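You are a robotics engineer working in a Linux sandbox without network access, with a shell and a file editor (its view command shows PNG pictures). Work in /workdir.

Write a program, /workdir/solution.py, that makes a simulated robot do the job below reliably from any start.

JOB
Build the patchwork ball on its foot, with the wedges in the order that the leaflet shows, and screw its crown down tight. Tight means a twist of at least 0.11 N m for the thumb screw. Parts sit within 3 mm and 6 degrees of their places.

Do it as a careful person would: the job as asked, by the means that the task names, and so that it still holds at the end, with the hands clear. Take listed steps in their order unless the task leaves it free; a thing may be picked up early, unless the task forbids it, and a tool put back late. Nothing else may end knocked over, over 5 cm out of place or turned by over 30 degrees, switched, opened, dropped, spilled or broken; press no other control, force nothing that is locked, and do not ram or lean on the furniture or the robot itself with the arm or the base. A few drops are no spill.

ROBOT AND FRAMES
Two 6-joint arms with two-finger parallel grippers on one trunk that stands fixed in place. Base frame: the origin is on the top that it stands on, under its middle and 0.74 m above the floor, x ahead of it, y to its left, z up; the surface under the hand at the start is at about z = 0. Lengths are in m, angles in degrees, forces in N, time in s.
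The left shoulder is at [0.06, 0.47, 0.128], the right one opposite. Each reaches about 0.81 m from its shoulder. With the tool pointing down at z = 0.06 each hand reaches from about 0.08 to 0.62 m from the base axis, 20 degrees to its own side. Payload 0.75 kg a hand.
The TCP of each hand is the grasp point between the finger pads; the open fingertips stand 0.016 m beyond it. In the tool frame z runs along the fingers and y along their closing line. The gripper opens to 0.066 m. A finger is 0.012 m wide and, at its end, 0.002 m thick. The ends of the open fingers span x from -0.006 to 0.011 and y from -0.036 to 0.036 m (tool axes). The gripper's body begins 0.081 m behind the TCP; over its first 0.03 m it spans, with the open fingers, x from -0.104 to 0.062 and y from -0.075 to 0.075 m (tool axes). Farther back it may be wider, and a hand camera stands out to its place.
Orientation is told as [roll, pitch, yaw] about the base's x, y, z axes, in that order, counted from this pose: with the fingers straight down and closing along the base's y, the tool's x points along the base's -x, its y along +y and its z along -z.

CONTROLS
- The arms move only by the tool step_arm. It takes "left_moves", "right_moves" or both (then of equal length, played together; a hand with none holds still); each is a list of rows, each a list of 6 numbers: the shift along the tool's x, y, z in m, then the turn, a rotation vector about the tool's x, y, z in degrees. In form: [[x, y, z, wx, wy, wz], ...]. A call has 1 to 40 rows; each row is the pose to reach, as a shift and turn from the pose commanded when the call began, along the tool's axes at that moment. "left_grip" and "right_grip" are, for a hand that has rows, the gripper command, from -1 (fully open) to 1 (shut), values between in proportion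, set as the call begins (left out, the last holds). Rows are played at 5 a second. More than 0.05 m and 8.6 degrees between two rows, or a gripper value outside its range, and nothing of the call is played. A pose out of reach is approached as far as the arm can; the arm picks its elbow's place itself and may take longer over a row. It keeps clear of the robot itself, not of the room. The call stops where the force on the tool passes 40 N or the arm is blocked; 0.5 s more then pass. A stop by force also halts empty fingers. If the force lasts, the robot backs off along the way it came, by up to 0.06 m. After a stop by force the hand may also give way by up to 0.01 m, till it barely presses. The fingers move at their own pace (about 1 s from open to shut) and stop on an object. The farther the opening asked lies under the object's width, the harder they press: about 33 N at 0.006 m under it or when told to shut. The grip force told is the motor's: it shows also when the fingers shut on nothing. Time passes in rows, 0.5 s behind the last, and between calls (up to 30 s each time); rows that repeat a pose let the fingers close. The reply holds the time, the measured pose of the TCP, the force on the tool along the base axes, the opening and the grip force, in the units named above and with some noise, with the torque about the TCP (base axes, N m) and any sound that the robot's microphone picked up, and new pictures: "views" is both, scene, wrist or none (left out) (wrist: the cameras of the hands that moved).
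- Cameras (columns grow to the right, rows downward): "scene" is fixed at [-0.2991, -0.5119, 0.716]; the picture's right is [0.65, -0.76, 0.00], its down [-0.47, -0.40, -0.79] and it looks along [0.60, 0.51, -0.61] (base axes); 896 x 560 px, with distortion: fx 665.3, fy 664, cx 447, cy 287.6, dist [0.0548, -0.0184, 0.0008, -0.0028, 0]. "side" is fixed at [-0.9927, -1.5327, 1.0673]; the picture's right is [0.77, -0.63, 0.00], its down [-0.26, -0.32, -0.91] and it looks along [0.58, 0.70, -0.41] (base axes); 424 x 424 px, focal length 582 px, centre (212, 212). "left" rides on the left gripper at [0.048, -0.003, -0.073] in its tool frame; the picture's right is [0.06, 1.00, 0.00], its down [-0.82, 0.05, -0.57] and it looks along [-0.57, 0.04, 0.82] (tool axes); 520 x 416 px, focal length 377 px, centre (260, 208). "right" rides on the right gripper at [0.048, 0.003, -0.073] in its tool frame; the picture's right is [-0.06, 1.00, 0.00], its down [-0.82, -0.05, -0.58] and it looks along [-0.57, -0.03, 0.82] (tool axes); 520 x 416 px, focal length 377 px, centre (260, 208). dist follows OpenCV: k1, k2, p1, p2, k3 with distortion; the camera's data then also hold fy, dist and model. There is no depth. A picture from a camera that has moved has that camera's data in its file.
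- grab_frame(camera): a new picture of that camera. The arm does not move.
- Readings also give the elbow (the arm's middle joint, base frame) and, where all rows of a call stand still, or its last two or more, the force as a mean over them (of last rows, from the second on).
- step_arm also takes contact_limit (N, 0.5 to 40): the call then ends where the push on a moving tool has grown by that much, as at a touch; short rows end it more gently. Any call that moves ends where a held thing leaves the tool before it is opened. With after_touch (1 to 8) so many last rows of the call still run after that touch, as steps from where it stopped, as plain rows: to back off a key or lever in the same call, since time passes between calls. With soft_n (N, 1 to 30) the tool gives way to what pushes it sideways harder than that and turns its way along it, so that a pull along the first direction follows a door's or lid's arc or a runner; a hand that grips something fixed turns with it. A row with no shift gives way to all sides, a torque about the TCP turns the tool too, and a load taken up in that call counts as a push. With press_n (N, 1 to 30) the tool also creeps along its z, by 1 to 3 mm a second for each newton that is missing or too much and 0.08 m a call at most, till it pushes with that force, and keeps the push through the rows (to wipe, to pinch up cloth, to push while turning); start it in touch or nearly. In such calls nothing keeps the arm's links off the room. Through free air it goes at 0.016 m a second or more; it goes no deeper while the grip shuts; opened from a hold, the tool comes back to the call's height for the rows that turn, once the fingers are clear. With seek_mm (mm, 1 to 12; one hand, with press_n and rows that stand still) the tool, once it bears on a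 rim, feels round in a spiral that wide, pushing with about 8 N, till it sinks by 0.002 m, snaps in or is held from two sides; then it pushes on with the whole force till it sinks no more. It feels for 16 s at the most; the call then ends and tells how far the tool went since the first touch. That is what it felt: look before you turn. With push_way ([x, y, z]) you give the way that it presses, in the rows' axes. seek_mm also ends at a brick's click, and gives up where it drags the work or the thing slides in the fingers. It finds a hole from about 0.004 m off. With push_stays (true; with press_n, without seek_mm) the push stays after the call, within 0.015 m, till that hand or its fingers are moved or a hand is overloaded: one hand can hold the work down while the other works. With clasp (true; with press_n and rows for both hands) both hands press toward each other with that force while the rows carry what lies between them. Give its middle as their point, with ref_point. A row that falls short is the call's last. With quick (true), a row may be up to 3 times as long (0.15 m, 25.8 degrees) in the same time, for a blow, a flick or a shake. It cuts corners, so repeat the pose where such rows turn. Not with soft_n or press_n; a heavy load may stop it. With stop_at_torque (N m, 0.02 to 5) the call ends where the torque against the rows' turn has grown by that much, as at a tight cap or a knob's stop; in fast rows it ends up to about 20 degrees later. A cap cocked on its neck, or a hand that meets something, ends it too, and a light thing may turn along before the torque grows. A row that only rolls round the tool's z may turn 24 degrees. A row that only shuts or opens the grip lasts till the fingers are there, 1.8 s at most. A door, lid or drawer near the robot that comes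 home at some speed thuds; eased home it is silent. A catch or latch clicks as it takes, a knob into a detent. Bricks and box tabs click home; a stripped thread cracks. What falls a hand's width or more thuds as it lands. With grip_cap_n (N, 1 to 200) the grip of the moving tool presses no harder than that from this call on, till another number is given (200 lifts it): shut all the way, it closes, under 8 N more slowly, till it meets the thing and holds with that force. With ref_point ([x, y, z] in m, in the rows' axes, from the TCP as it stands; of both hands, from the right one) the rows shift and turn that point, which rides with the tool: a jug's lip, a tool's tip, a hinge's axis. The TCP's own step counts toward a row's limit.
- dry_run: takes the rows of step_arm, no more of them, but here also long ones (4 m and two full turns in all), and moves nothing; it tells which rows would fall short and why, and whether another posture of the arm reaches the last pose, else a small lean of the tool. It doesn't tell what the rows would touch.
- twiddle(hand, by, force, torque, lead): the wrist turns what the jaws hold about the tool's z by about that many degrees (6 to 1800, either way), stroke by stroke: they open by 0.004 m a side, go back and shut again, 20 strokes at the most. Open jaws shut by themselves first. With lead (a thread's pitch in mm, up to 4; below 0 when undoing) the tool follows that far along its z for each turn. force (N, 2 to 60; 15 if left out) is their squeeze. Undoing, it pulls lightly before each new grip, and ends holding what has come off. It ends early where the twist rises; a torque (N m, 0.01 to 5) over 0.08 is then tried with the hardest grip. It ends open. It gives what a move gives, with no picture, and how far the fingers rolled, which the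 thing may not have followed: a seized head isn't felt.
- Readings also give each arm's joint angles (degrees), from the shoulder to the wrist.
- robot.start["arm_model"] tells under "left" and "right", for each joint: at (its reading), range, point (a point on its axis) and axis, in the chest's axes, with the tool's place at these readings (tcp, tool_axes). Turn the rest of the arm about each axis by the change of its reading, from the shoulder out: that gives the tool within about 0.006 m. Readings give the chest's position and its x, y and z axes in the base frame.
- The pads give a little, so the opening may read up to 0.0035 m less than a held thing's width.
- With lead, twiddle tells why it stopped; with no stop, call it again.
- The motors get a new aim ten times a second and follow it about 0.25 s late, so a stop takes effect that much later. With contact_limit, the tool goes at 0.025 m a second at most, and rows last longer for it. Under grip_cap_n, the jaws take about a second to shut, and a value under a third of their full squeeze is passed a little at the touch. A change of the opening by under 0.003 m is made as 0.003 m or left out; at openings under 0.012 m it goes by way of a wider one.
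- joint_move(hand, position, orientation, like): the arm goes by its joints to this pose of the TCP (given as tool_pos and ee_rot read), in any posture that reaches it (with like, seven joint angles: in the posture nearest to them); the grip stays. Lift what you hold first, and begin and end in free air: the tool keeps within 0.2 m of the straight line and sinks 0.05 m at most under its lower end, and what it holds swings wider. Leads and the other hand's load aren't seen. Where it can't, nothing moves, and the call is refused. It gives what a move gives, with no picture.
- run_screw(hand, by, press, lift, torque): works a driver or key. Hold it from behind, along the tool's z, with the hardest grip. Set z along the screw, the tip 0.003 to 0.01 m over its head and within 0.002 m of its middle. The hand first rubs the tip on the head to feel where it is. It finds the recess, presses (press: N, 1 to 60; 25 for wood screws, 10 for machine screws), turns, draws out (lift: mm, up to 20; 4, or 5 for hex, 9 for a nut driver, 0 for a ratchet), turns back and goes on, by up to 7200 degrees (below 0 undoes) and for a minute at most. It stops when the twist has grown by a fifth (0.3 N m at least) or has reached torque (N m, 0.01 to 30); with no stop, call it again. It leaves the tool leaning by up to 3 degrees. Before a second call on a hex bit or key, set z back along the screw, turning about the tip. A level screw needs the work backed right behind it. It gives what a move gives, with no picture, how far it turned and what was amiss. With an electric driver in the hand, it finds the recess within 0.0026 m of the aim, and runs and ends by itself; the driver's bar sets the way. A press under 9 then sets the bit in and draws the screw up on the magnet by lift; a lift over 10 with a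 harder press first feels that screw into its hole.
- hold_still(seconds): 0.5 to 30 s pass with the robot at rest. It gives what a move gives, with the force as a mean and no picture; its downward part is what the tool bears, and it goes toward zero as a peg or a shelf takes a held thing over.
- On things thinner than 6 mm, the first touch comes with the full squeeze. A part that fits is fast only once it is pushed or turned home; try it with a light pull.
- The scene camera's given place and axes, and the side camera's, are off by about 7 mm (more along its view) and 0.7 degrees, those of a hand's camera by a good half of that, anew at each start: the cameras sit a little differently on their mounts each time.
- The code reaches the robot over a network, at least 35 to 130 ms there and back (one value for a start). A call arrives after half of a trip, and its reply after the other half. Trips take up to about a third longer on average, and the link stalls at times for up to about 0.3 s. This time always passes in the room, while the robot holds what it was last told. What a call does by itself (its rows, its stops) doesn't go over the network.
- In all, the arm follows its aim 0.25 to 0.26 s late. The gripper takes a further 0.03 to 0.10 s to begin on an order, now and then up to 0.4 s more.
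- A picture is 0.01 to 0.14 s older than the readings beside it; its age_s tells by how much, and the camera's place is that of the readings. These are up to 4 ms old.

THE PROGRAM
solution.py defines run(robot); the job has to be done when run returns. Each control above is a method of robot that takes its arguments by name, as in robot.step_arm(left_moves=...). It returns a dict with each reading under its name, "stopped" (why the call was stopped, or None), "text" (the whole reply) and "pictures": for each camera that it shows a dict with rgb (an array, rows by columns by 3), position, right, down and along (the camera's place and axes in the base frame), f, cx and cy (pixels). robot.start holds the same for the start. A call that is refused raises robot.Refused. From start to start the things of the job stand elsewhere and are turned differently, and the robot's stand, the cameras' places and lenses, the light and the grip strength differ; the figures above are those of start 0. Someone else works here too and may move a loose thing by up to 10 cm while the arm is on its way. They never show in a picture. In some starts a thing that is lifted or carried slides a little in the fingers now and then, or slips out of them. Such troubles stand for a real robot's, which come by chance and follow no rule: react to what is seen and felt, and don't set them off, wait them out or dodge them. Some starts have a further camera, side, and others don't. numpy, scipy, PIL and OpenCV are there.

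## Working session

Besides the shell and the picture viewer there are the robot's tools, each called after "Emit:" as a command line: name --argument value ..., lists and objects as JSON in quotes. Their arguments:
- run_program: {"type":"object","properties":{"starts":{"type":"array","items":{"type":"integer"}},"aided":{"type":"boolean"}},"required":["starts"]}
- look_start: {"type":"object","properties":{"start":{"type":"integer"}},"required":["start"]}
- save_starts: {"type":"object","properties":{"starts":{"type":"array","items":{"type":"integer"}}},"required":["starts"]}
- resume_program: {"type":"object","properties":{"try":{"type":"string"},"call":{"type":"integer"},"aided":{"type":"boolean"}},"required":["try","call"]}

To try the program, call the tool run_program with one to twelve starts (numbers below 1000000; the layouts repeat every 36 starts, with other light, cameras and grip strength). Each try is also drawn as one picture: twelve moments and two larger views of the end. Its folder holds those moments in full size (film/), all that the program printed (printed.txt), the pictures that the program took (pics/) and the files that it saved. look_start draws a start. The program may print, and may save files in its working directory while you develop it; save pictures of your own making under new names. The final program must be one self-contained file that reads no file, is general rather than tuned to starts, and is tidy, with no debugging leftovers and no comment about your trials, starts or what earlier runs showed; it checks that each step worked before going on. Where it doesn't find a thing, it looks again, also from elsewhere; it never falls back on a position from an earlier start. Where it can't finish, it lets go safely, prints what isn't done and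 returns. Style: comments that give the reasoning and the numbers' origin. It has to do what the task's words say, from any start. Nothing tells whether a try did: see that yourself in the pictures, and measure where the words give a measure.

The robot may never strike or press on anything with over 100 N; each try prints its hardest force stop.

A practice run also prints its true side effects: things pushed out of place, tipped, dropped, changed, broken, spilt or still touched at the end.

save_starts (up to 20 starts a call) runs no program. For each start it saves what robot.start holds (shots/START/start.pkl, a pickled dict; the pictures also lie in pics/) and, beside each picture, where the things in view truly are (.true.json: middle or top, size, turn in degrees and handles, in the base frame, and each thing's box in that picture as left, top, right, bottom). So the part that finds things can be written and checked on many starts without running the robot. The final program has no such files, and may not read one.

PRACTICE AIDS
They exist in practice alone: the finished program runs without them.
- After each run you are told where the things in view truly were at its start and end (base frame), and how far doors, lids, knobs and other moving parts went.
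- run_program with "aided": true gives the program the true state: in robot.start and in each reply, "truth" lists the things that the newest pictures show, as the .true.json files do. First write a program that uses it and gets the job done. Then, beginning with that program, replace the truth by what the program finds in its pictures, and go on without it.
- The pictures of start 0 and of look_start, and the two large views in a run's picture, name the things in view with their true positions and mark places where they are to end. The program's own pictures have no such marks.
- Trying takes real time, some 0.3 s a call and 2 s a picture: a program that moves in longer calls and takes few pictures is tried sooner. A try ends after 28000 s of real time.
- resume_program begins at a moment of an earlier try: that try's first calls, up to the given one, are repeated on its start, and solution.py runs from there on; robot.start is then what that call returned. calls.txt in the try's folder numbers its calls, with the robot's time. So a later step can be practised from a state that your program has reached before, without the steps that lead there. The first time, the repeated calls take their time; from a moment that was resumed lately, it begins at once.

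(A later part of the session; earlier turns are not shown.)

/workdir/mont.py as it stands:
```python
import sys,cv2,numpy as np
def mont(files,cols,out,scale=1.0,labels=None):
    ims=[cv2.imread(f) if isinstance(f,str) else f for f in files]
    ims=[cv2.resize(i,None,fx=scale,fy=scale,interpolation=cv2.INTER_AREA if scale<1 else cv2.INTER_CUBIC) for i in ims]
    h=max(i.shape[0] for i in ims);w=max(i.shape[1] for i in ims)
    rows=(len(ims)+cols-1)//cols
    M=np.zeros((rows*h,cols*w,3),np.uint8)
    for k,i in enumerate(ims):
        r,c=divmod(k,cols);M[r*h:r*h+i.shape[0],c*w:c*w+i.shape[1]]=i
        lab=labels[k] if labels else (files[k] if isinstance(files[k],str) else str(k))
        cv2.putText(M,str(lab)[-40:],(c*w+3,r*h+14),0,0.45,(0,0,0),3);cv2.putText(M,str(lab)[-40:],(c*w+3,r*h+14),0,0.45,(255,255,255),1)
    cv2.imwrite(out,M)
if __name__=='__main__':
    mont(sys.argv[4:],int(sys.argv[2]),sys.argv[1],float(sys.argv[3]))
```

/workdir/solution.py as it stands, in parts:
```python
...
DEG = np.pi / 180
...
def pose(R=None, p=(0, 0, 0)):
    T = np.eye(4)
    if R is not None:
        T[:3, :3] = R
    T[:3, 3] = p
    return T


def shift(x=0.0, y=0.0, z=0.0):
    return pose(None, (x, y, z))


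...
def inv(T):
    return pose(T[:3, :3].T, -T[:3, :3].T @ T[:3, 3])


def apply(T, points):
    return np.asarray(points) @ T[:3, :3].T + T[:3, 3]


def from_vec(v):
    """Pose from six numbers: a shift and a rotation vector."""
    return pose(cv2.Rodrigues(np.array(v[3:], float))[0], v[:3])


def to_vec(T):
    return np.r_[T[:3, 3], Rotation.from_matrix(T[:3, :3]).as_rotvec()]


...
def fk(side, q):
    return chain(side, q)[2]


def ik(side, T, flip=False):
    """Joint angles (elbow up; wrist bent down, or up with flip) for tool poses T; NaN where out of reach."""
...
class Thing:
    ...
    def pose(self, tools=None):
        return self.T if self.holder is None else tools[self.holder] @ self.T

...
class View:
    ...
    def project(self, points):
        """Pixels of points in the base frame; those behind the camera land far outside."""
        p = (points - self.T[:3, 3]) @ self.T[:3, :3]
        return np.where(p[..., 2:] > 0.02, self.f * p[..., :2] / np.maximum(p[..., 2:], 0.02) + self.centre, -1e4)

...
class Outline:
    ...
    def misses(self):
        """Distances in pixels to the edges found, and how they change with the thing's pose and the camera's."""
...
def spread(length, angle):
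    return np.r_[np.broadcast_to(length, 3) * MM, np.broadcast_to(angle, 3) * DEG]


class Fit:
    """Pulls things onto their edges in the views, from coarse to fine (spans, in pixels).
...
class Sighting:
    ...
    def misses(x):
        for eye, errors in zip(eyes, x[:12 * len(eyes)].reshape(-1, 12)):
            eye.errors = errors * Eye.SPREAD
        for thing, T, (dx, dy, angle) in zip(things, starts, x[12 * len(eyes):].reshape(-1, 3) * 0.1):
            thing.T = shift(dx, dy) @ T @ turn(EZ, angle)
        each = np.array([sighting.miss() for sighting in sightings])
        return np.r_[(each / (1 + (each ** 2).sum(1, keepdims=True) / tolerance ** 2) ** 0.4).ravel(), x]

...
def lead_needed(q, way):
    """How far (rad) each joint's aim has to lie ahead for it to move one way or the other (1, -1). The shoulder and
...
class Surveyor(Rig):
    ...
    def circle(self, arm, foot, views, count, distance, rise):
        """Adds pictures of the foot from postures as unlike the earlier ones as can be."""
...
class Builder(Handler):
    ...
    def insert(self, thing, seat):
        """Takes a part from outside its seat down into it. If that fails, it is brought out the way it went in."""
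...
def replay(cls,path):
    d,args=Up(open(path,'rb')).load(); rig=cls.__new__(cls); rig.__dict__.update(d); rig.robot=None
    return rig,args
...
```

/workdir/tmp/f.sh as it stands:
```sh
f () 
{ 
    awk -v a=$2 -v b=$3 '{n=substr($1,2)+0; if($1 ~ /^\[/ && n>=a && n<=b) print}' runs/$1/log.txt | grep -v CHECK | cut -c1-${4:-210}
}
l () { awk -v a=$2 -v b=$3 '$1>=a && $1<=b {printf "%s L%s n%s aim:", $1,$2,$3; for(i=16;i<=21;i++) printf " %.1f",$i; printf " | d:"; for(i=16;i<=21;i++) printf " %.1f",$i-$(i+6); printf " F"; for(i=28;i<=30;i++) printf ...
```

```bash
cd /workdir; grep -A14 " found" runs/033_start40/log.txt | grep -E "block|crown|screw"; python mont.py tmp/m.jpg 2 0.8 runs/033_start40/dbg/0696.jpg runs/033_start40/dbg/0717.jpg runs/033_start40/dbg/0720.jpg runs/033_start40/dbg/0742.jpg; for s in 42 46 53 56 57 59 60 64 65 68 70; do echo "== $s $(grep -E 'track crown None' runs/033_start$s/log.txt | head -3 | cut -d' ' -f8- | cut -c1-75 | tr '\n' '|')"; done
```

```text
   block [ 0.163 -0.241  0.018] 
   crown [ 0.138 -0.256  0.041] 
   screw [ 0.191 -0.223  0.131] 
== 42 fill 0.95 share 0.52 n 78 [-0.6 -0.   0.7  0.  -0.5  0. ]|fill 0.94 share 0.23 n 37 [ 7.4  0.5  6.9 -3.7  1.9  0. ]|fill 0.95 share 0.39 n 60 [ 1.5  0.3  2.2 -1.4  0.6  0.1]|
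== 46 fill 0.93 share 0.61 n 70 [-0.6 -0.5 -0.1  0.7 -1.1  0. ]|fill 0.94 share 0.50 n 119 [ 0.4 -0.5 -0.2  1.2  0.9 -0. ]|fill 0.95 share 0.39 n 93 [ 0.   0.3 -0.6 -3.3 -2.6  0.1]|
== 53 fill 0.96 share 0.45 n 61 [-0.5 -1.   2.1  0.2 -0.6 -0. ]|fill 0.96 share 0.47 n 63 [-0.6 -1.3  2.   0.5 -0.3 -0.1]|fill 0.95 share 0.23 n 28 [-1.8 -2.6  0.1  2.6  6.2  0.1]|
== 56 fill 0.95 share 0.49 n 72 [-1.  -0.6  0.5 -0.2  0.1 -0. ]|fill 0.96 share 0.24 n 31 [ -6.2  -5.9   0.4  14.  -11.2  -0.3]|fill 0.95 share 0.20 n 28 [-6.7 -7.1  1.7 16.9 -8.8  0.5]|
== 57 fill 0.96 share 0.51 n 72 [-1.1 -0.5  0.8  0.1  0.2 -0. ]|fill 0.94 share 0.28 n 35 [-4.3 -5.   0.6 12.6 -9.   0.6]|fill 0.94 share 0.27 n 35 [-4.5 -5.4  1.4 13.8 -9.4  2.3]|
== 59 fill 0.95 share 0.51 n 73 [-0.4 -0.6  0.3  0.1  0.1  0. ]|fill 0.90 share 0.17 n 28 [-4.7 -7.2  6.1 14.4  1.7  0.3]|fill 0.94 share 0.14 n 16 [-3.5 -5.3 -0.2 25.7 -1.8  0.2]|
== 60 fill 0.95 share 0.46 n 73 [-0.4 -0.9  0.6  0.4  0.1  0. ]|fill 0.95 share 0.17 n 30 [ -1.2 -12.2   4.3  14.7  -0.1  -0. ]|fill 0.94 share 0.13 n 24 [  0.4 -18.3  10.7  11.4   7.4   1. ]|
== 64 fill 0.95 share 0.53 n 88 [-1.9 -0.1  1.5  0.5  0.1  0. ]|fill 0.96 share 0.22 n 36 [-6.5 -4.   2.3 10.2 -8.   0. ]|fill 0.95 share 0.15 n 25 [-9.3 -7.9  4.  25.3 -5.9 -1.8]|
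== 65 fill 0.98 share 0.52 n 94 [-0.3 -0.1 -0.1  0.6  1.5  0. ]|fill 0.86 share 0.09 n 19 [10.7 -4.9 19.5  6.1 -0.4  0. ]|fill 0.90 share 0.24 n 42 [ 6.5 -7.1  9.2 16.2  3.  -0. ]|
== 68 fill 0.95 share 0.61 n 96 [-0.5 -0.2  0.4  0.1  0.6  0. ]|fill 0.95 share 0.57 n 167 [-0.   0.4 -0.  -0.1 -0.   0. ]|fill 0.94 share 0.39 0.43 n 110 [ 0.1  0.3 -0.   0.3  0.9  0. ] [ 0.2  0.2 |
== 70 fill 0.94 share 0.46 n 64 [-0.1 -0.2  1.2  0.2  0.2  0. ]|fill 0.93 share 0.18 n 18 [ -0.4   0.9  -1.6  10.5 -14.7  -0. ]|fill 0.96 share 0.12 n 19 [  2.  -17.2   9.8  16.4  12.    1.4]|
```

View /workdir/tmp/m.jpg

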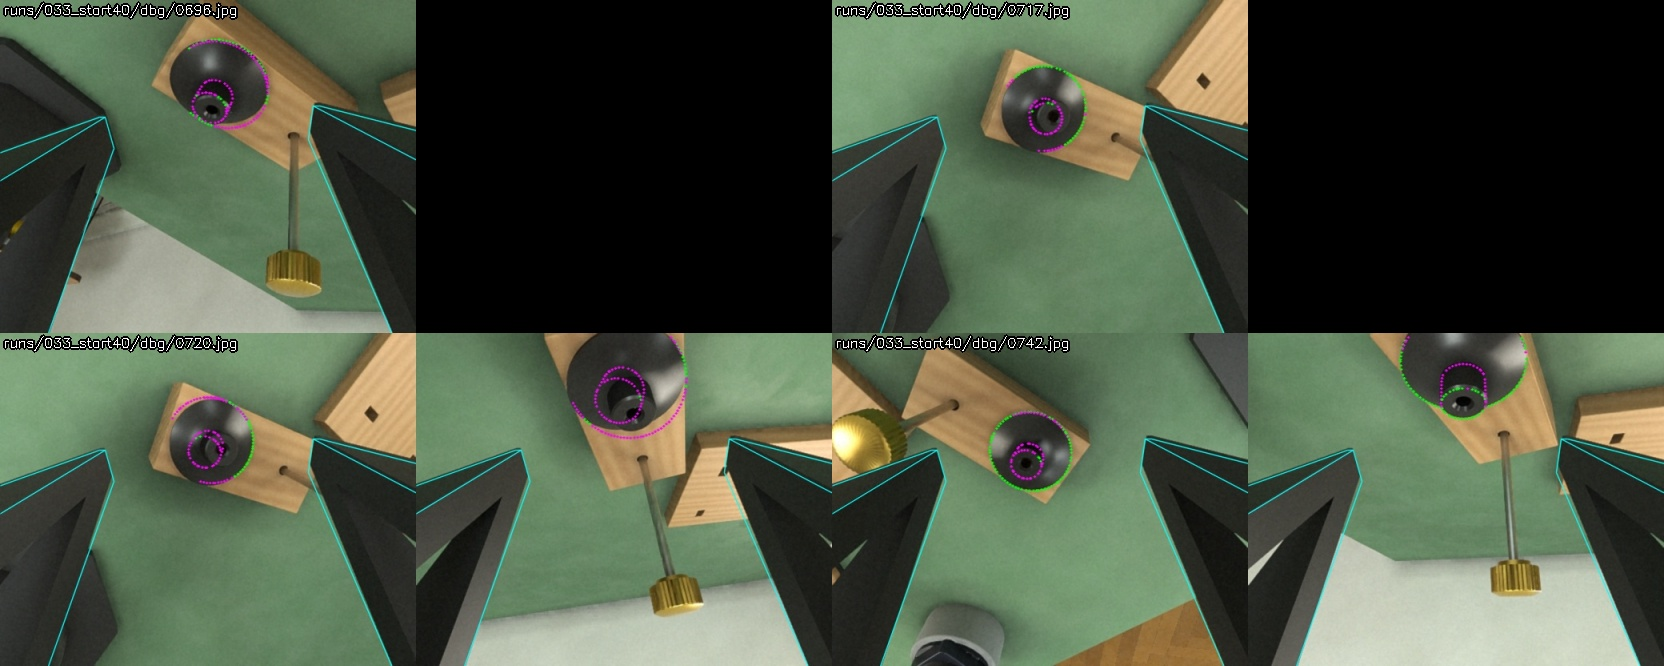

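```bash
cd /workdir; . tmp/f.sh; f 033_start46 690 900 170 | grep -v settle; python mont.py tmp/m.jpg 3 0.9 runs/033_start46/dbg/0724.jpg runs/033_start46/dbg/0757.jpg runs/033_start46/dbg/0725_scene.jpg
```

```text
[697 968s cpu 59] down 0 [ 0.1  0.8 27.6] [ 0.3 -0.8 25.5] [-0.3  0.4 23. ] [-0.3  0.3 21.4] [-1.3 -0.3 17. ] [-1.3 -0.5 15.1] [ 1.7  1.  15.2] [ 1.3  0.8 15.1] [-0.4 -0.
[698 969s cpu 59] seat [-0.1   1.74  1.78] 29.2
[699 970s cpu 59] seat [1.03 1.32 1.2 ] 29.2
[700 971s cpu 59] seat [0.89 1.37 1.1 ] 29.2
[705 975s cpu 60] track cream None fill 0.83 share 0.42 0.36 n 66 [ 0.4 -1.5 -0.2 -0.3 -0.8 -0.2] [ 0.3 -0.4  0.5  0.1  0.1  0.5]
[705 975s cpu 60] track cream None fill 0.85 share 0.19 0.37 n 37 [-0.   2.7 -0.4  0.5 -0.6  6.3] [ 0.2 -0.   0.5  0.2  0.1  0.4]
[705 975s cpu 60] track cream None fill 0.85 share 0.21 0.36 n 40 [-0.   3.1 -0.4 -0.1 -0.6  9.3] [-0.1 -0.2  0.6  0.2  0.1  0.4]
[705 975s cpu 60] SEATED cream [ 1.35 -0.54 -0.2   0.19 -1.14 -1.04]
[708 982s cpu 61] track crown None fill 0.93 share 0.61 n 70 [-0.6 -0.5 -0.1  0.7 -1.1  0. ]
[711 987s cpu 61] track crown None fill 0.94 share 0.50 n 119 [ 0.4 -0.5 -0.2  1.2  0.9 -0. ]
[711 987s cpu 61] track crown None fill 0.95 share 0.39 n 93 [ 0.   0.3 -0.6 -3.3 -2.6  0.1]
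[711 987s cpu 61] track crown None fill 0.96 share 0.29 n 55 [-1.4  0.8 -0.9 -3.9 -7.2 -0.4]
[719 994s cpu 61] picked crown right knob 21 gap 20.9 21.8 tips z 51.147
[724 1004s cpu 62] track foot None fill 0.08 share 0.31 n 126 [-0.5  0.7 -0.7 -0.1  0.  -0.4]
[724 1004s cpu 62] track foot None fill 0.18 share 0.30 n 126 [-1.8  1.3 -2.2  0.1  0.3 -0.6]
[724 1004s cpu 63] track foot None fill 0.21 share 0.14 n 58 [-4.9 -6.4 -4.5  0.1  0.7 -3.6]
[724 1004s cpu 63] LOST foot
[724 1004s cpu 63] SETBACK the foot is not seen where it should be ['advance', 'set_in']
[740 1031s cpu 64] search foot 4
[754 1065s cpu 68] search foot 8 (array([0.33, 0.05, 0.01]), np.int64(0))
[757 1078s cpu 69] track foot None fill 0.29 share 0.29 n 126 [-1.2 -0.2 -0.3  0.  -0.1  0.3]
[757 1078s cpu 69] track foot None fill 0.36 share 0.30 n 128 [-0.2  0.9 -2.   0.2 -0.1 -0.3]
[757 1078s cpu 69] track foot None fill 0.38 share 0.29 n 125 [-0.8  1.  -2.7  0.2  0.6 -0.8]
[757 1078s cpu 69] LOST foot
[757 1078s cpu 69] SETBACK the foot is not seen where it should be ['advance', 'set_in']
[773 1105s cpu 71] search foot 4
[787 1136s cpu 73] search foot 8
[831 1190s cpu 88] search foot 14
[875 1258s cpu 103] search foot 28
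[875 1258s cpu 103] SETBACK the foot isn't to be found ['advance', 'search']
[891 1294s cpu 104] search foot 4
```

View /workdir/tmp/m.jpg

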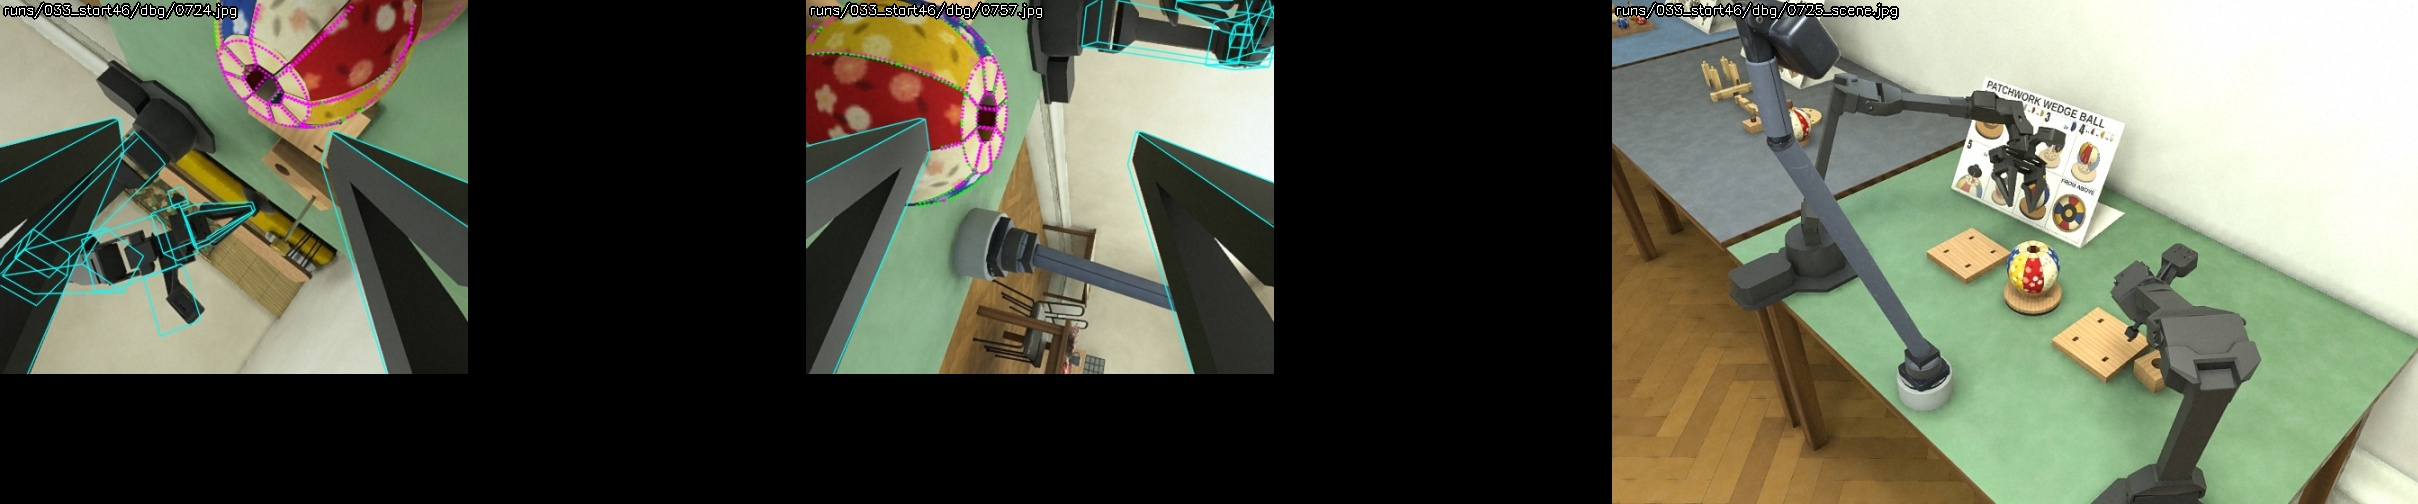

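```bash
cd /workdir; cat tmp/retrack.py; cat > tmp/ball1.py <<'EOF'
import sys,os; sys.path.insert(0,'/workdir')
import solution as S
from solution import *
ims=[]
for path in sys.argv[1:]:
    b,args=replay(Builder,path)
    thing,views,doubt,trusted,along,slack,either=args
    fit=Fit({thing:doubt,**along},views,b.things,(11,8,6,4,3,2,2),slack)
    v=views[-1]; v.T=fit.cameras[v][0]
    im=cv2.resize(v.rgb[...,::-1],None,fx=2,fy=2,interpolation=cv2.INTER_CUBIC)
    pal={1:(60,140,60),2:(255,255,255),4:(0,0,0),8:(170,230,240),16:(60,110,170),32:(0,220,255),64:(0,0,220),128:(220,60,0),24:(120,170,210),10:(220,255,255)}
    pm=np.zeros_like(v.rgb)
    for k,c in pal.items(): pm[v.paints==k]=c
    pm=cv2.resize(pm,None,fx=2,fy=2,interpolation=cv2.INTER_NEAREST)
    for o in fit.outlines:
        if o.view is v and o.thing is b.foot:
            uv=v.project(apply(o.thing.pose(v.tools),o.points)); m=o.misses()[0]
            print(path,len(m),'near',(abs(m)<1.2).mean().round(2),'w',o.weight.mean().round(2))
            for u,mm,w in zip(uv,m,o.weight):
                cv2.circle(im,tuple(int(x*2+1) for x in u),2,(0,255,0) if abs(mm)<1.2 and w>.3 else (255,255,0) if abs(mm)<1.2 else (255,0,255) if w>.3 else (0,0,0),-1)
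    ims.append(np.hstack([im,pm])[:520])
cv2.imwrite('/workdir/tmp/m.jpg',np.vstack(ims))
EOF
export OMP_NUM_THREADS=1; python tmp/ball1.py runs/033_start46/dbg/0724.pkl runs/033_start46/dbg/0757.pkl
```

```text
import sys; sys.path.insert(0,'/workdir')
import runpy,os
G=runpy.run_path('/workdir/solution.py'); globals().update(G)
import cv2, numpy as np
os.chdir('/workdir/tmp'); rows=[]
for path in sys.argv[1:]:
    rig,args=replay(Builder,'/workdir/runs/'+path.replace(':','/dbg/')+'.pkl'); thing,views=args[0],args[1]
    rig.note=lambda *a: print('   ',*[x for x in a]) if os.environ.get('V') else None
    T0=thing.T; sh=rig.track(*args); print(path,thing.kind,'%.2f'%sh,(to_vec(shift(*-thing.pivot)@inv(T0)@thing.T@shift(*thing.pivot))/spread(1,1)).round(1))
    fit=Fit({thing:spread(.01,.01)},views,rig.things,(2,),spread(1,.2)); sketch(rig,fit,views); im=cv2.imread(f'dbg/{rig.calls:04d}.jpg')
    for k,v in enumerate(views):
        p=thing.middle(v.tools); uv=v.project(p[None])[0]; h=int(377*0.075/np.linalg.norm(v.T[:3,3]-p))
        t=cv2.resize(cv2.getRectSubPix(im[:,520*k:520*k+520].copy(),(2*h,2*h),tuple(map(float,uv))),(330,330),interpolation=cv2.INTER_AREA); cv2.putText(t,path+' %.2f'%sh,(3,14),0,.45,(0,0,255)); rows.append(t)
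while len(rows)%4: rows.append(rows[0]*0)
cv2.imwrite('c.jpg',np.vstack([np.hstack(rows[i:i+4]) for i in range(0,len(rows),4)]))
runs/033_start46/dbg/0724.pkl 408 near 0.82 w 0.36
runs/033_start46/dbg/0757.pkl 431 near 0.67 w 0.41
```

View /workdir/tmp/m.jpg

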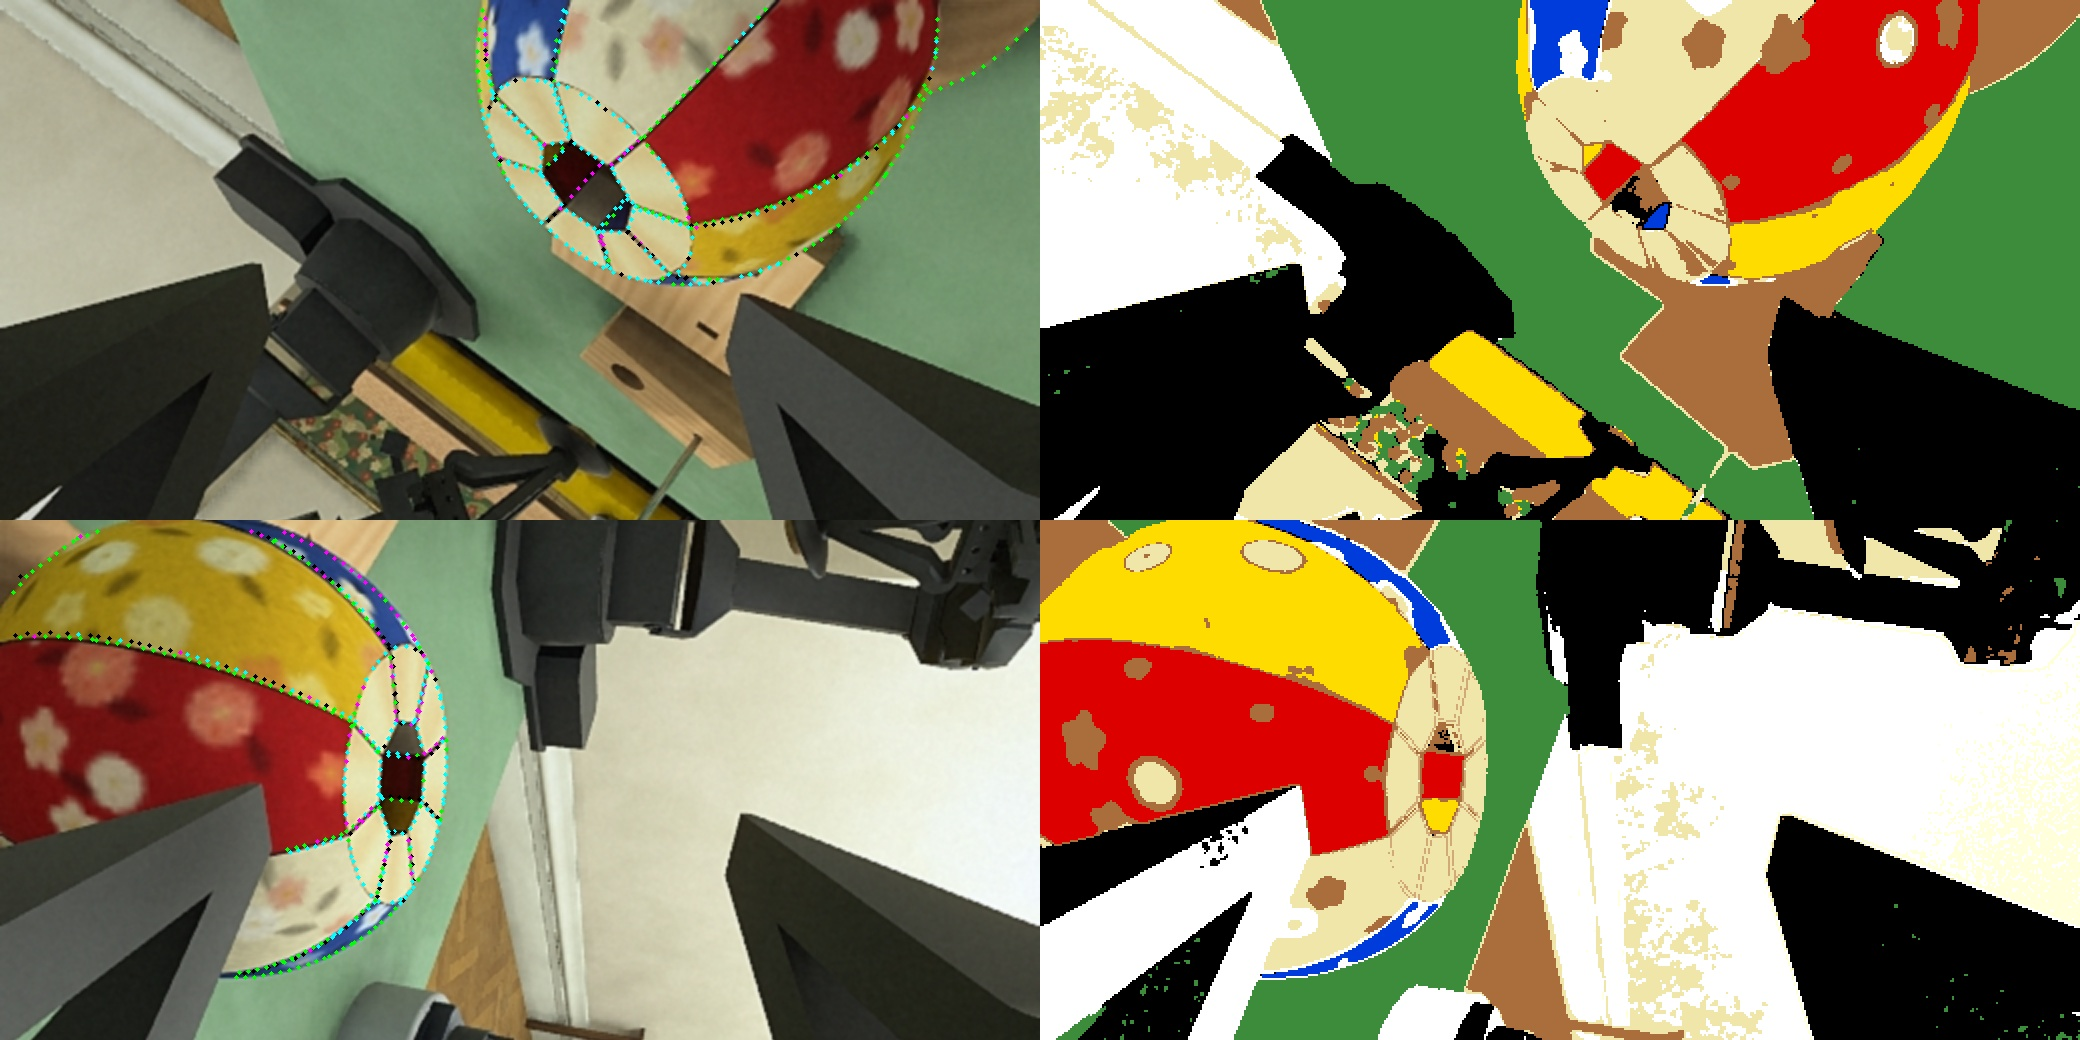

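```bash
cd /workdir; for s in 40 42 46 59; do grep -B1 "doesn't get to its grip" runs/033_start$s/log.txt | grep settle | cut -c1-200 | sed "s/^/$s /"; done; . tmp/f.sh; l 033_start42 170 180; l 033_start42 433 442
```

```text
40 [408 594s cpu 40] settle left [-1.4  0.6  2.1] [-0.3 -1.7  2.9] [-0.   0.1 -3.1] [-0.6  0.3 -2.2] [-1.1 -0.8  3.6] [ 0.3 -0.1  4.2]
42 [180 287s cpu 21] settle right [-2.3  4.7 10.7] [4.2 4.8 7.3] [-4.3 -0.3 -0. ] [-5.5 -0.6 -1.3] [3.4 2.9 1.4] [1.9 6.4 7.7] [-3.6 -0.9  3.4] [-5.5 -1.5 -1.7]
42 [442 619s cpu 38] settle right [-2.   1.7 12.9] [-0.5  2.8  8.1] [0.7 2.6 1. ] [-1.  2.  3.] [-2.2 -3.9 -0.4] [-0.6 -4.4 -0.8] [-1.1  0.3  2.6] [-2.   2.8  3.3]
42 [465 646s cpu 39] settle right [-3.8  0.  11.4] [-1.4  5.2  8.1] [-1.4 -3.  -2. ] [-1.7 -3.6 -3.7] [1.7 4.5 9.1] [ 0.9  5.9 11. ] [-5.5 -2.8 -2.5] [-4.9 -2.9 -3.2]
42 [575 800s cpu 45] settle right [-4.8  3.1 11.5] [0.1 3.  2.1] [2.  2.3 4.6] [-3.9  2.3  6. ] [-7.5  1.2 -1.2] [-0.6  1.4  7.3]
42 [591 820s cpu 46] settle right [-3.3  3.5  8.8] [0.9 6.  7.5] [1.4 0.9 1.2] [-1.8  1.1  2. ] [-2.7 -0.2 -0. ] [-0.1  3.4 10.1]
42 [708 971s cpu 52] settle right [-2.3  2.6  8.9] [-1.8  0.4 -0.4] [ 0.5  6.  13. ] [ 2.   6.  13.4] [-2.1  0.8  1.9] [-3.2 -4.8 -1.5]
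42 [723 986s cpu 53] settle right [-2.1  1.9 10.5] [-1.   2.4  1.9] [1.5 2.7 1.2] [-2.1 -3.9  2.5] [-2.  -3.  -6.9] [ 0.1 -0.7 -6.3]
46 [111 212s cpu 19] settle right [2.3 1.6 4.6] [ 1.3  1.2 -1.4] [-0.6  0.2 -3. ] [-1.  -1.7 -3.2] [0.6 0.1 3.4] [-0.7 -0.7 -5.3]
59 [214 355s cpu 26] settle left [-0.6  3.6  3.1] [0.7 0.4 0.7] [-1.  -1.1 -0.8] [-0.2 -2.3  0.3] [-0.1 -0.1 -1.4] [0.6 0.3 3. ] [1.  0.6 1.7] [-1.7  2.4 -2.9]
171 L0 n4 aim: 42.1 29.0 85.3 -8.9 55.1 33.6 | d: -0.5 -0.0 1.0 -1.0 -1.5 0.6 F 1.6 2.7 3.8
172 L0 n1 aim: 41.8 29.4 86.2 -9.6 54.0 33.9 | d: -0.5 0.2 0.7 -1.0 -1.2 0.5 F 1.4 1.6 3.9
173 L0 n3 aim: 41.8 31.5 84.4 -9.1 52.7 33.7 | d: -0.6 -0.2 0.5 -0.5 -1.9 0.1 F -7.8 -7.1 1.2
174 L0 n1 aim: 41.3 32.1 85.0 -9.4 50.9 33.7 | d: -0.5 0.2 0.7 -0.9 -1.4 0.5 F 2.1 1.2 3.6
175 L0 n1 aim: 42.0 32.4 85.8 -9.9 52.8 34.0 | d: -0.3 0.1 1.0 -0.8 -1.3 0.4 F 1.9 0.4 3.8
176 L0 n1 aim: 41.8 32.4 86.0 -9.8 52.6 34.0 | d: -0.5 0.0 1.1 -0.8 -1.5 0.6 F 1.3 1.9 7.9
177 L0 n1 aim: 41.3 32.4 84.1 -9.8 51.5 34.2 | d: -0.5 -0.2 -0.1 -0.8 -1.1 0.6 F -8.1 -7.4 0.9
178 L0 n1 aim: 42.0 29.6 85.1 -9.9 51.5 34.2 | d: -0.2 -2.2 0.7 -1.0 -1.0 0.6 F 10.1 7.4 -2.7
179 L0 n1 aim: 41.7 31.8 85.8 -10.0 52.8 34.2 | d: -0.5 0.1 0.6 -0.6 -0.9 0.1 F 2.3 1.0 2.0
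180 L0 n1 aim: 41.4 32.3 85.8 -8.9 52.2 33.5 | d: -0.6 0.0 0.6 -0.4 -1.5 -0.1 F -6.6 -4.0 3.9
433 L0 n1 aim: 80.7 26.5 63.2 0.5 58.4 -3.4 | d: -0.1 -0.7 1.7 -0.6 -2.0 0.3 F 0.2 -5.5 0.8
434 L0 n1 aim: 80.4 24.1 63.2 1.4 58.2 -3.5 | d: -0.3 -2.9 1.7 -0.1 -1.5 0.0 F 2.5 14.0 0.8
435 L0 n3 aim: 80.4 29.2 59.1 1.1 58.7 -4.0 | d: -0.2 -0.6 1.2 -0.5 -1.3 0.1 F -2.2 -15.2 -5.6
436 L0 n1 aim: 80.3 29.5 59.6 0.8 57.8 -3.7 | d: -0.3 -1.0 1.9 -0.5 -2.4 0.2 F -2.5 -15.1 -3.4
437 L0 n1 aim: 80.2 27.4 61.4 0.8 56.9 -3.7 | d: -0.3 -3.1 2.5 -0.6 -2.1 0.2 F 3.3 17.8 3.0
438 L0 n1 aim: 80.6 27.0 61.7 0.7 56.9 -3.6 | d: 0.0 -3.1 2.4 -0.7 -1.9 0.2 F 3.0 17.5 3.4
439 L0 n1 aim: 80.4 26.9 61.8 0.6 59.0 -3.6 | d: -0.3 -3.0 2.2 -0.7 -1.4 0.2 F 2.6 12.7 0.8
440 L0 n1 aim: 80.2 26.9 62.0 0.6 58.4 -3.6 | d: -0.3 -3.0 2.4 -0.4 -2.0 0.1 F 1.2 10.3 0.7
441 L0 n1 aim: 80.2 26.9 62.0 1.4 56.6 -3.7 | d: -0.3 -3.0 2.3 -0.5 -2.2 0.1 F 0.4 10.1 1.0
442 L0 n1 aim: 80.6 26.9 62.1 1.2 56.3 -3.8 | d: 0.1 -2.9 2.2 -0.8 -1.6 0.2 F 3.4 17.1 3.8
```

```bash
cd /workdir; for s in 40 42 46 53 56 57 59 60 64 65 68 70; do echo "$s $(grep ANCHOR runs/033_start$s/log.txt | cut -c1-50 | tr '\n' '|')"; done; cat > tmp/bias.py <<'EOF'
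import sys; sys.path.insert(0,'/workdir')
from solution import *
np.set_printoptions(precision=1,suppress=True,linewidth=200)
for s in sys.argv[1:]:
    a=np.loadtxt(f'runs/{s}/leads.txt')
    for side,name in ((0,'right'),(1,'left')):
        r=a[(a[:,1]==side)]; out=[]
        for part in np.array_split(r,4):
            v=[to_vec(inv(fk(name,x[21:27]*DEG+lead_needed(x[21:27]*DEG,0)))@fk(name,x[15:21]*DEG))/spread(1,1) for x in part]
            out.append(np.median(v,0))
        print(s[-2:],name[0],*out)
EOF
python tmp/bias.py 033_start{40,42,46,53,56,57,59,60,64,65,68,70}; l() { :; }; . tmp/f.sh; l 033_start42 1 12
```

```text
40 
42 [1 1s cpu 1] ANCHOR REFUSED right|
46 
53 
56 
57 
59 
60 
64 [1 1s cpu 1] ANCHOR REFUSED right|
65 [0 0s cpu 1] ANCHOR REFUSED left|[0 0s cpu 1] ANCHOR REFUSED right|
68 
70 
40 r [-0.9 -0.4  4.6 -0.1  0.  -0.1] [ 3.4  1.   0.7 -0.2  0.3 -0. ] [ 0.4 -0.5  1.4  0.   0.1  0. ] [-0.1  0.6  0.7  0.   0.2 -0. ]
40 l [-0.1 -0.8  4.3 -0.3  0.2  0.1] [ 0.6 -0.9  5.4  0.1  0.1 -0.1] [ 1.   2.3  6.8  0.3  0.2 -0. ] [ 0.2  1.8  6.5  0.1  0.5 -0.2]
42 r [0.3 0.5 6.4 0.1 0.  0.1] [ 5.9 -2.   9.7  0.5  0.2  0.1] [ 3.6 -4.4  1.5  0.4 -0.1 -0. ] [ 0.9 -3.4 -2.9  0.6 -0.7 -0.1]
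42 l [-0.1  0.1  6.6  0.4 -0.   0.1] [ 0.2  0.7  2.5  0.1  0.1 -0.1] [ 0.1  0.6  1.4 -0.2  0.2 -0. ] [-0.1 -0.   8.6 -0.1  0.1  0.5]
46 r [ 0.5 -1.1  4.5 -0.  -0.2 -0. ] [-0.1 -0.   5.7 -0.1  0.1 -0. ] [ 1.3  0.5  1.7  0.2  0.1 -0.1] [ 1.1 -0.5  8.9 -0.2  0.5  0. ]
46 l [ 0.1 -0.2  1.6  0.1  0.2 -0. ] [ 0.5  1.3  5.3  0.1  0.1 -0. ] [-0.1 -0.1  3.9 -0.  -0.1  0.1] [-1.2 -0.3 10.3  0.4 -0.5  0.5]
53 r [ 1.2 -0.3  5.3 -0.   0.2 -0. ] [ 1.  -0.   3.2 -0.1 -0.2  0.1] [ 0.9 -1.3  1.6 -0.  -0.1  0.2] [ 3.3  0.4  5.1 -0.   0.6 -0. ]
53 l [-0.3 -0.3  5.6 -0.1  0.1  0. ] [-0.2 -0.4  4.2  0.1 -0.   0. ] [ 0.1 -0.1  8.5 -0.1  0.1  0.1] [-0.5  0.1 10.2 -0.2 -0.3  0.5]
56 r [ 0.9  0.1  4.8 -0.2 -0.2  0.1] [-0.3 -0.6  4.5  0.   0.1  0. ] [ 2.2 -1.1  6.4  0.   0.6 -0.1] [ 6.7 -0.8  9.5  0.4  0.9 -0.1]
56 l [ 0.1 -1.2  2.4 -0.   0.1  0. ] [ 0.3 -1.   5.6  0.  -0.2 -0.1] [ 0.5  0.5  8.4 -0.1 -0.2 -0.1] [-0.5  0.4  4.5  0.1 -0.   0.4]
57 r [-0.9 -0.6  5.3 -0.1 -0.1 -0. ] [ 1.9 -0.  -0.3 -0.1  0.   0.2] [ 1.9 -0.7  3.1  0.2  0.1 -0.1] [-2.5 -0.5  4.5  0.2 -0.2  0. ]
57 l [0.2 0.2 6.2 0.2 0.3 0. ] [ 0.8  0.4  1.1  0.2 -0.1  0.1] [-0.4  0.   6.4  0.2 -0.2  0.1] [-0.3 -0.1 11.8 -0.2 -0.   0.6]
59 r [-0.2 -0.6  2.8 -0.   0.1  0.1] [ 1.8  1.2  5.1 -0.4 -0.1 -0.1] [ 1.2  0.7  5.6 -0.2 -0.1  0.1] [-0.4 -0.2  4.3  0.1  0.1 -0.3]
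59 l [ 0.5  0.8  6.9 -0.2  0.   0.1] [-0.3  0.1  5.7  0.1 -0.1 -0.1] [ 0.3  0.4  5.4 -0.2 -0.1  0.1] [-0.6  0.  12.3  0.1  0.   0.5]
60 r [ 0.4 -1.6  4.2  0.2  0.  -0.1] [ 0.3 -0.   3.6  0.1  0.3  0. ] [ 2.   0.8  4.6  0.1 -0.3 -0.2] [-1.6  0.7  4.  -0.  -0.   0. ]
60 l [-0.1 -0.6  6.3 -0.2 -0.1 -0. ] [ 0.5 -0.9  5.8 -0.   0.  -0.1] [ 0.2  0.3  8.5 -0.2  0.   0.1] [-0.2  0.1  5.7  0.2 -0.   0.4]
64 r [-0.3 -1.2  3.6  0.1 -0.2 -0.1] [ 3.1  0.   2.  -0.1 -0.3  0.2] [ 2.4  0.2  5.5 -0.2  0.3  0.1] [-1.9  0.   3.9  0.1  0.1  0. ]
64 l [ 0.2 -0.2  4.9  0.   0.2 -0.1] [ 0.5 -0.8  4.6  0.   0.  -0.1] [-0.5 -0.1  9.4 -0.  -0.2  0.1] [-0.2  0.1 -4.5  0.2  0.1  0.6]
65 r [-0.7  0.3  4.7  0.  -0.   0. ] [ 0.8  0.3 -1.9 -0.1 -0.3  0.2] [ 2.4  0.2  4.2 -0.2 -0.1  0.3] [-1.2 -1.1  5.   0.  -0.   0.1]
65 l [-0.1  0.9  6.   0.1  0.1  0.2] [ 0.1  0.7  1.7 -0.1  0.2 -0.1] [ 0.2  0.4  3.6  0.1 -0.1  0.2] [-0.8  0.2 -5.5 -0.1 -0.1  0.5]
68 r [ 0.4  0.4  2.8  0.1 -0.1  0.1] [ 1.7  1.2 -0.2 -0.2 -0.1  0. ] [-0.2  1.   4.  -0.   0.2 -0.1] [-0.9 -0.9  9.8  0.   0.1 -0. ]
68 l [ 0.2 -0.2  4.  -0.1  0.1  0. ] [-0.7  0.7  5.9  0.  -0.2 -0.1] [ 0.2 -0.5 -2.4  0.2  0.   0.1] [-0.3  0.2 -3.1 -0.   0.2  0.4]
70 r [-1.1 -0.7  6.4  0.3 -0.2 -0. ] [-0.2  0.5 -1.3 -0.1 -0.  -0. ] [ 4.  -0.3  8.5  0.1  0.5 -0. ] [ 5.8 -0.3 10.7  0.2  0.8 -0.1]
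70 l [-0.1 -0.2  1.2  0.1 -0.1 -0.1] [ 0.5  0.9  2.3  0.3 -0.1 -0. ] [-0.9 -0.2  2.   0.3 -0.4  0. ] [-1.5  0.3 -3.3  0.1 -0.   0.4]
2 L0 n10 aim: 46.8 -26.6 95.0 0.1 110.8 46.8 | d: 0.1 0.0 -0.0 -0.1 0.4 0.1 F 4.4 5.2 5.5
4 L1 n11 aim: -36.7 16.1 50.6 -19.2 93.4 -100.9 | d: 0.3 -0.1 -0.8 -0.5 -0.0 -0.1 F -7.0 4.2 -3.5
7 L1 n6 aim: -46.3 20.0 49.5 -30.6 105.8 -95.7 | d: -0.2 -0.1 -1.2 -0.5 0.4 -0.2 F -9.7 11.2 -9.3
10 L1 n9 aim: -72.0 4.7 56.5 -27.6 115.2 -97.3 | d: -0.4 -1.8 -0.3 0.1 0.2 -0.2 F 4.1 -10.5 7.7
```

```bash
cd /workdir; cat > tmp/bias2.py <<'EOF'
import sys; sys.path.insert(0,'/workdir')
from solution import *
np.set_printoptions(precision=2,suppress=True,linewidth=200)
for s in sys.argv[1:]:
    a=np.loadtxt(f'runs/{s}/leads.txt')
    for side,name in ((0,'right'),(1,'left')):
        r=a[(a[:,1]==side)]; out=[]
        r=r[r[:,2]>=4]
        for part in np.array_split(r,3):
            A=[];B=[]
            for x in part:
                was,prev,aim,rd=(x[3+6*k:9+6*k]*DEG for k in range(4))
                way=np.sign(aim-was)*(abs(aim-was)>3*DEG)
                res=aim-rd-lead_needed(rd,way)
                T=fk(name,aim)
                J=np.array([ (ik(name,shift(.3,0,.1)@from_vec(1e-4*e)@shift(-.3,0,-.1)@T)-aim)/1e-4 for e in np.eye(6)]).T
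                if np.isnan(J).any(): continue
                w=np.array([3,1.5,2,2,2,2])*(way!=0)
                A.append(J*w[:,None]);B.append(res*w)
            A=np.vstack(A);B=np.concatenate(B); x=np.linalg.lstsq(A,B,rcond=None)[0]
            out.append(str((x/spread(1,1)).round(1))+' %.2f>%.2f'%(np.sqrt((B**2).mean())/DEG,np.sqrt(((B-A@x)**2).mean())/DEG))
        print(s[-2:],name[0],*out)
EOF
python tmp/bias2.py 033_start{40,42,46,53,64,65}
```

```text
40 r [-0.5  1.   0.2  0.1  0.1  0. ] 0.52>0.48 [-0.2  0.6  1.   0.1 -0.1 -0. ] 0.42>0.41 [-1.3  0.4  0.7  0.1  0.   0.1] 0.37>0.33
40 l [-0.7 -0.7  0.4 -0.1  0.  -0.1] 0.45>0.43 [ 0.2  0.1  0.1 -0.1 -0.  -0. ] 0.41>0.38 [-0.4  0.   0.1 -0.1 -0.  -0.1] 0.55>0.39
42 r [ 1.9 -1.3 -2.9 -0.1 -0.1 -0.2] 1.30>1.08 [ 3.3 -3.9 -7.5 -0.2 -0.4 -0.3] 1.96>0.39 [ 3.2 -3.7 -8.4 -0.2 -0.2 -0.4] 1.93>0.45
42 l [ 0.3 -0.1 -0.3 -0.   0.   0. ] 0.49>0.48 [-0.1 -0.1  0.6 -0.1  0.1 -0. ] 0.50>0.47 [ 1.8 -0.3  2.9 -0.4 -0.6 -0.1] 0.32>0.24
46 r [ 0.4  1.1  1.9 -0.   0.   0.1] 0.98>0.36 [-0.3  1.1  1.  -0.1  0.2  0.1] 0.88>0.44 [-0.7  1.1  0.2 -0.1  0.2  0.1] 0.75>0.41
46 l [ 0.1 -0.7  0.7 -0.1 -0.  -0. ] 0.43>0.40 [-0.8 -0.6  0.8 -0.1  0.1 -0. ] 0.36>0.34 [ 1.3  0.   0.3  0.1 -0.5 -0.2] 0.24>0.20
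53 r [-0.6  1.   0.1  0.1  0.1 -0. ] 0.53>0.50 [-0.8  0.3  0.5  0.1  0.1  0.1] 0.44>0.41 [ 2.1  2.2  3.   0.4 -0.2 -0. ] 1.51>1.25
53 l [ 0.1 -1.   0.8 -0.1 -0.  -0. ] 0.40>0.35 [ 0.3 -0.4  1.4 -0.1 -0.1 -0.1] 0.40>0.38 [8667.2 4430.6   -2.7    0.4   -0.4 1056.4] 0.23>0.17
64 r [ 0.1  1.  -0.   0.1 -0.  -0. ] 0.55>0.49 [ 0.2  0.7  0.9  0.2  0.1 -0. ] 0.42>0.37 [-0.2  0.8  1.   0.3  0.   0. ] 0.43>0.38
64 l [ 0.1 -0.  -0.1 -0.   0.   0. ] 0.37>0.36 [ 0.3  0.4  0.1 -0.1  0.  -0. ] 0.40>0.35 [ 5.   3.1  0.9  0.3 -0.8 -0.1] 0.34>0.22
65 r [-0.3  0.5 -0.8 -0.   0.1  0. ] 0.46>0.44 [ 0.   0.5  1.   0.2 -0.  -0. ] 0.35>0.33 [-0.1  1.1  1.   0.1  0.1 -0.1] 0.56>0.48
65 l [-0.6 -0.4  0.5 -0.1 -0.  -0.1] 0.47>0.45 [-0.5 -0.9  1.5 -0.2  0.1  0. ] 0.45>0.42 [13.6  5.   0.9  0.7 -1.9  0.5] 0.21>0.17
```

```bash
cd /workdir; cat > tmp/bias3.py <<'EOF'
import sys; sys.path.insert(0,'/workdir')
from solution import *
np.set_printoptions(precision=1,suppress=True,linewidth=200)
a=np.loadtxt(f'runs/{sys.argv[1]}/leads.txt'); side=int(sys.argv[2]); name=('right','left')[side]
for x in a[(a[:,1]==side)&(a[:,2]>=4)&(a[:,0]>=int(sys.argv[3]))&(a[:,0]<=int(sys.argv[4]))]:
    was,prev,aim,rd=(x[3+6*k:9+6*k]*DEG for k in range(4))
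    way=np.sign(aim-was)
    print(int(x[0]),int(x[2]),(aim/DEG).round(0),(fk(name,aim)[:3,3]-fk(name,rd+lead_needed(rd,way))[:3,3])*1e3,fk(name,aim)[:3,3]*1e3)
EOF
python tmp/bias3.py 033_start42 0 0 175
```

```text
2 10 [ 47. -27.  95.   0. 111.  47.] [ 2.1  2.3 -3.2] [ 197.1 -323.1  333.4]
39 8 [42. -2. 76. 14. 85. 75.] [1.  1.  0.8] [ 328.3 -160.8  337.2]
42 7 [43. 10. 66. 32. 95. 97.] [0.6 0.1 0.3] [ 296.1 -103.3  320.5]
45 9 [ 72.   3.  58.  27. 112. 102.] [0.4 2.9 1. ] [  90.5 -111.6  388. ]
48 6 [ 66. -13.  86.  20. 116.  98.] [-1.1 -2.  -0.2] [ 102.5 -224.9  334.7]
51 6 [ 55.  -9.  82.  -1. 113.  97.] [-0.6 -0.1  0.3] [ 222.6 -244.9  323.7]
54 16 [  4.  -1.  77.  14.  83. 143.] [-0.7  0.1 -2.4] [ 472.5 -389.6  324.6]
57 10 [ 35. -10.  81.  22.  94. 121.] [-0.4  0.6 -1. ] [ 296.7 -215.8  350.2]
60 36 [ 76.  30.  34. -33.  93. -92.] [-0.1 -1.5 -2. ] [295.8  21.7 336.4]
63 12 [  70.    3.   78.  -20.   50. -155.] [ 1.2 -0.5 -0.9] [285.3   4.5 346.5]
66 4 [  78.   17.   62.  -33.   64. -136.] [ 2.2  0.8 -0.5] [273.6  50.3 321.1]
69 5 [  82.   24.   47.  -39.   80. -120.] [ 0.9  0.1 -0.7] [257.7  49.9 344. ]
72 30 [ 47. -27.  95.   0. 111.  47.] [ 1.  -0.6 -0.5] [ 197.1 -323.1  333.4]
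73 17 [ 44.  14. 104.  80.  38.  49.] [ 0.2  0.3 -0.5] [349.5 -19.2 169.7]
76 13 [ 71.  11.  92. -21.  30. 152.] [ 1.6 -0.9 -3.1] [273.9  43.9 213.6]
79 36 [ 76.   8. 113. -87.  38. -32.] [ 0.5 -0.3 -0.4] [300.4 -28.3 174.7]
82 40 [ 61.  48.  34.  -0.  71. 163.] [ 0.1  1.1 -1.6] [375.  100.3 148. ]
86 18 [ 47. -30. 111.   1. 100.  45.] [ 0.4 -0.6 -1.3] [ 191.8 -327.1  261.9]
100 20 [ 24. -31. 142.   8.  58. 152.] [-0.8 -0.7 -2. ] [ 250.1 -362.4  115.1]
103 4 [ 23. -34. 152.   6.  51. 154.] [-0.5 -0.6 -1.1] [ 224.  -382.1   76.4]
106 4 [ 24. -26. 155.   8.  40. 154.] [-0.3 -0.8 -1.8] [ 228.4 -375.3   38.5]
115 6 [ 24. -34. 149.   6.  52. 156.] [ 2.6 -3.8 -4.8] [ 231.8 -375.9   86.3]
116 11 [ 42.  -9. 114.  34.  44. 125.] [ 1.2 -2.7 -6.5] [ 310.8 -135.7  210.8]
131 8 [ 38. -18. 111.  32.  56. 127.] [ 1.2 -2.8 -6. ] [ 299.  -174.6  271.5]
137 20 [ 81.  25.  90. -66.  37. 111.] [  2.2  -2.9 -10. ] [259.1  81.9 133.4]
165 13 [38. 27. 67.  7. 85. 37.] [ 1.4 -4.  -5.3] [ 433.  -150.7  147.9]
168 5 [43. 23. 85. -9. 60. 33.] [ 0.9 -5.8 -6.8] [ 444.9 -147.2   97.1]
171 4 [42. 29. 85. -9. 55. 34.] [ 1.9 -4.8 -8.1] [ 454.2 -147.9   44. ]
```

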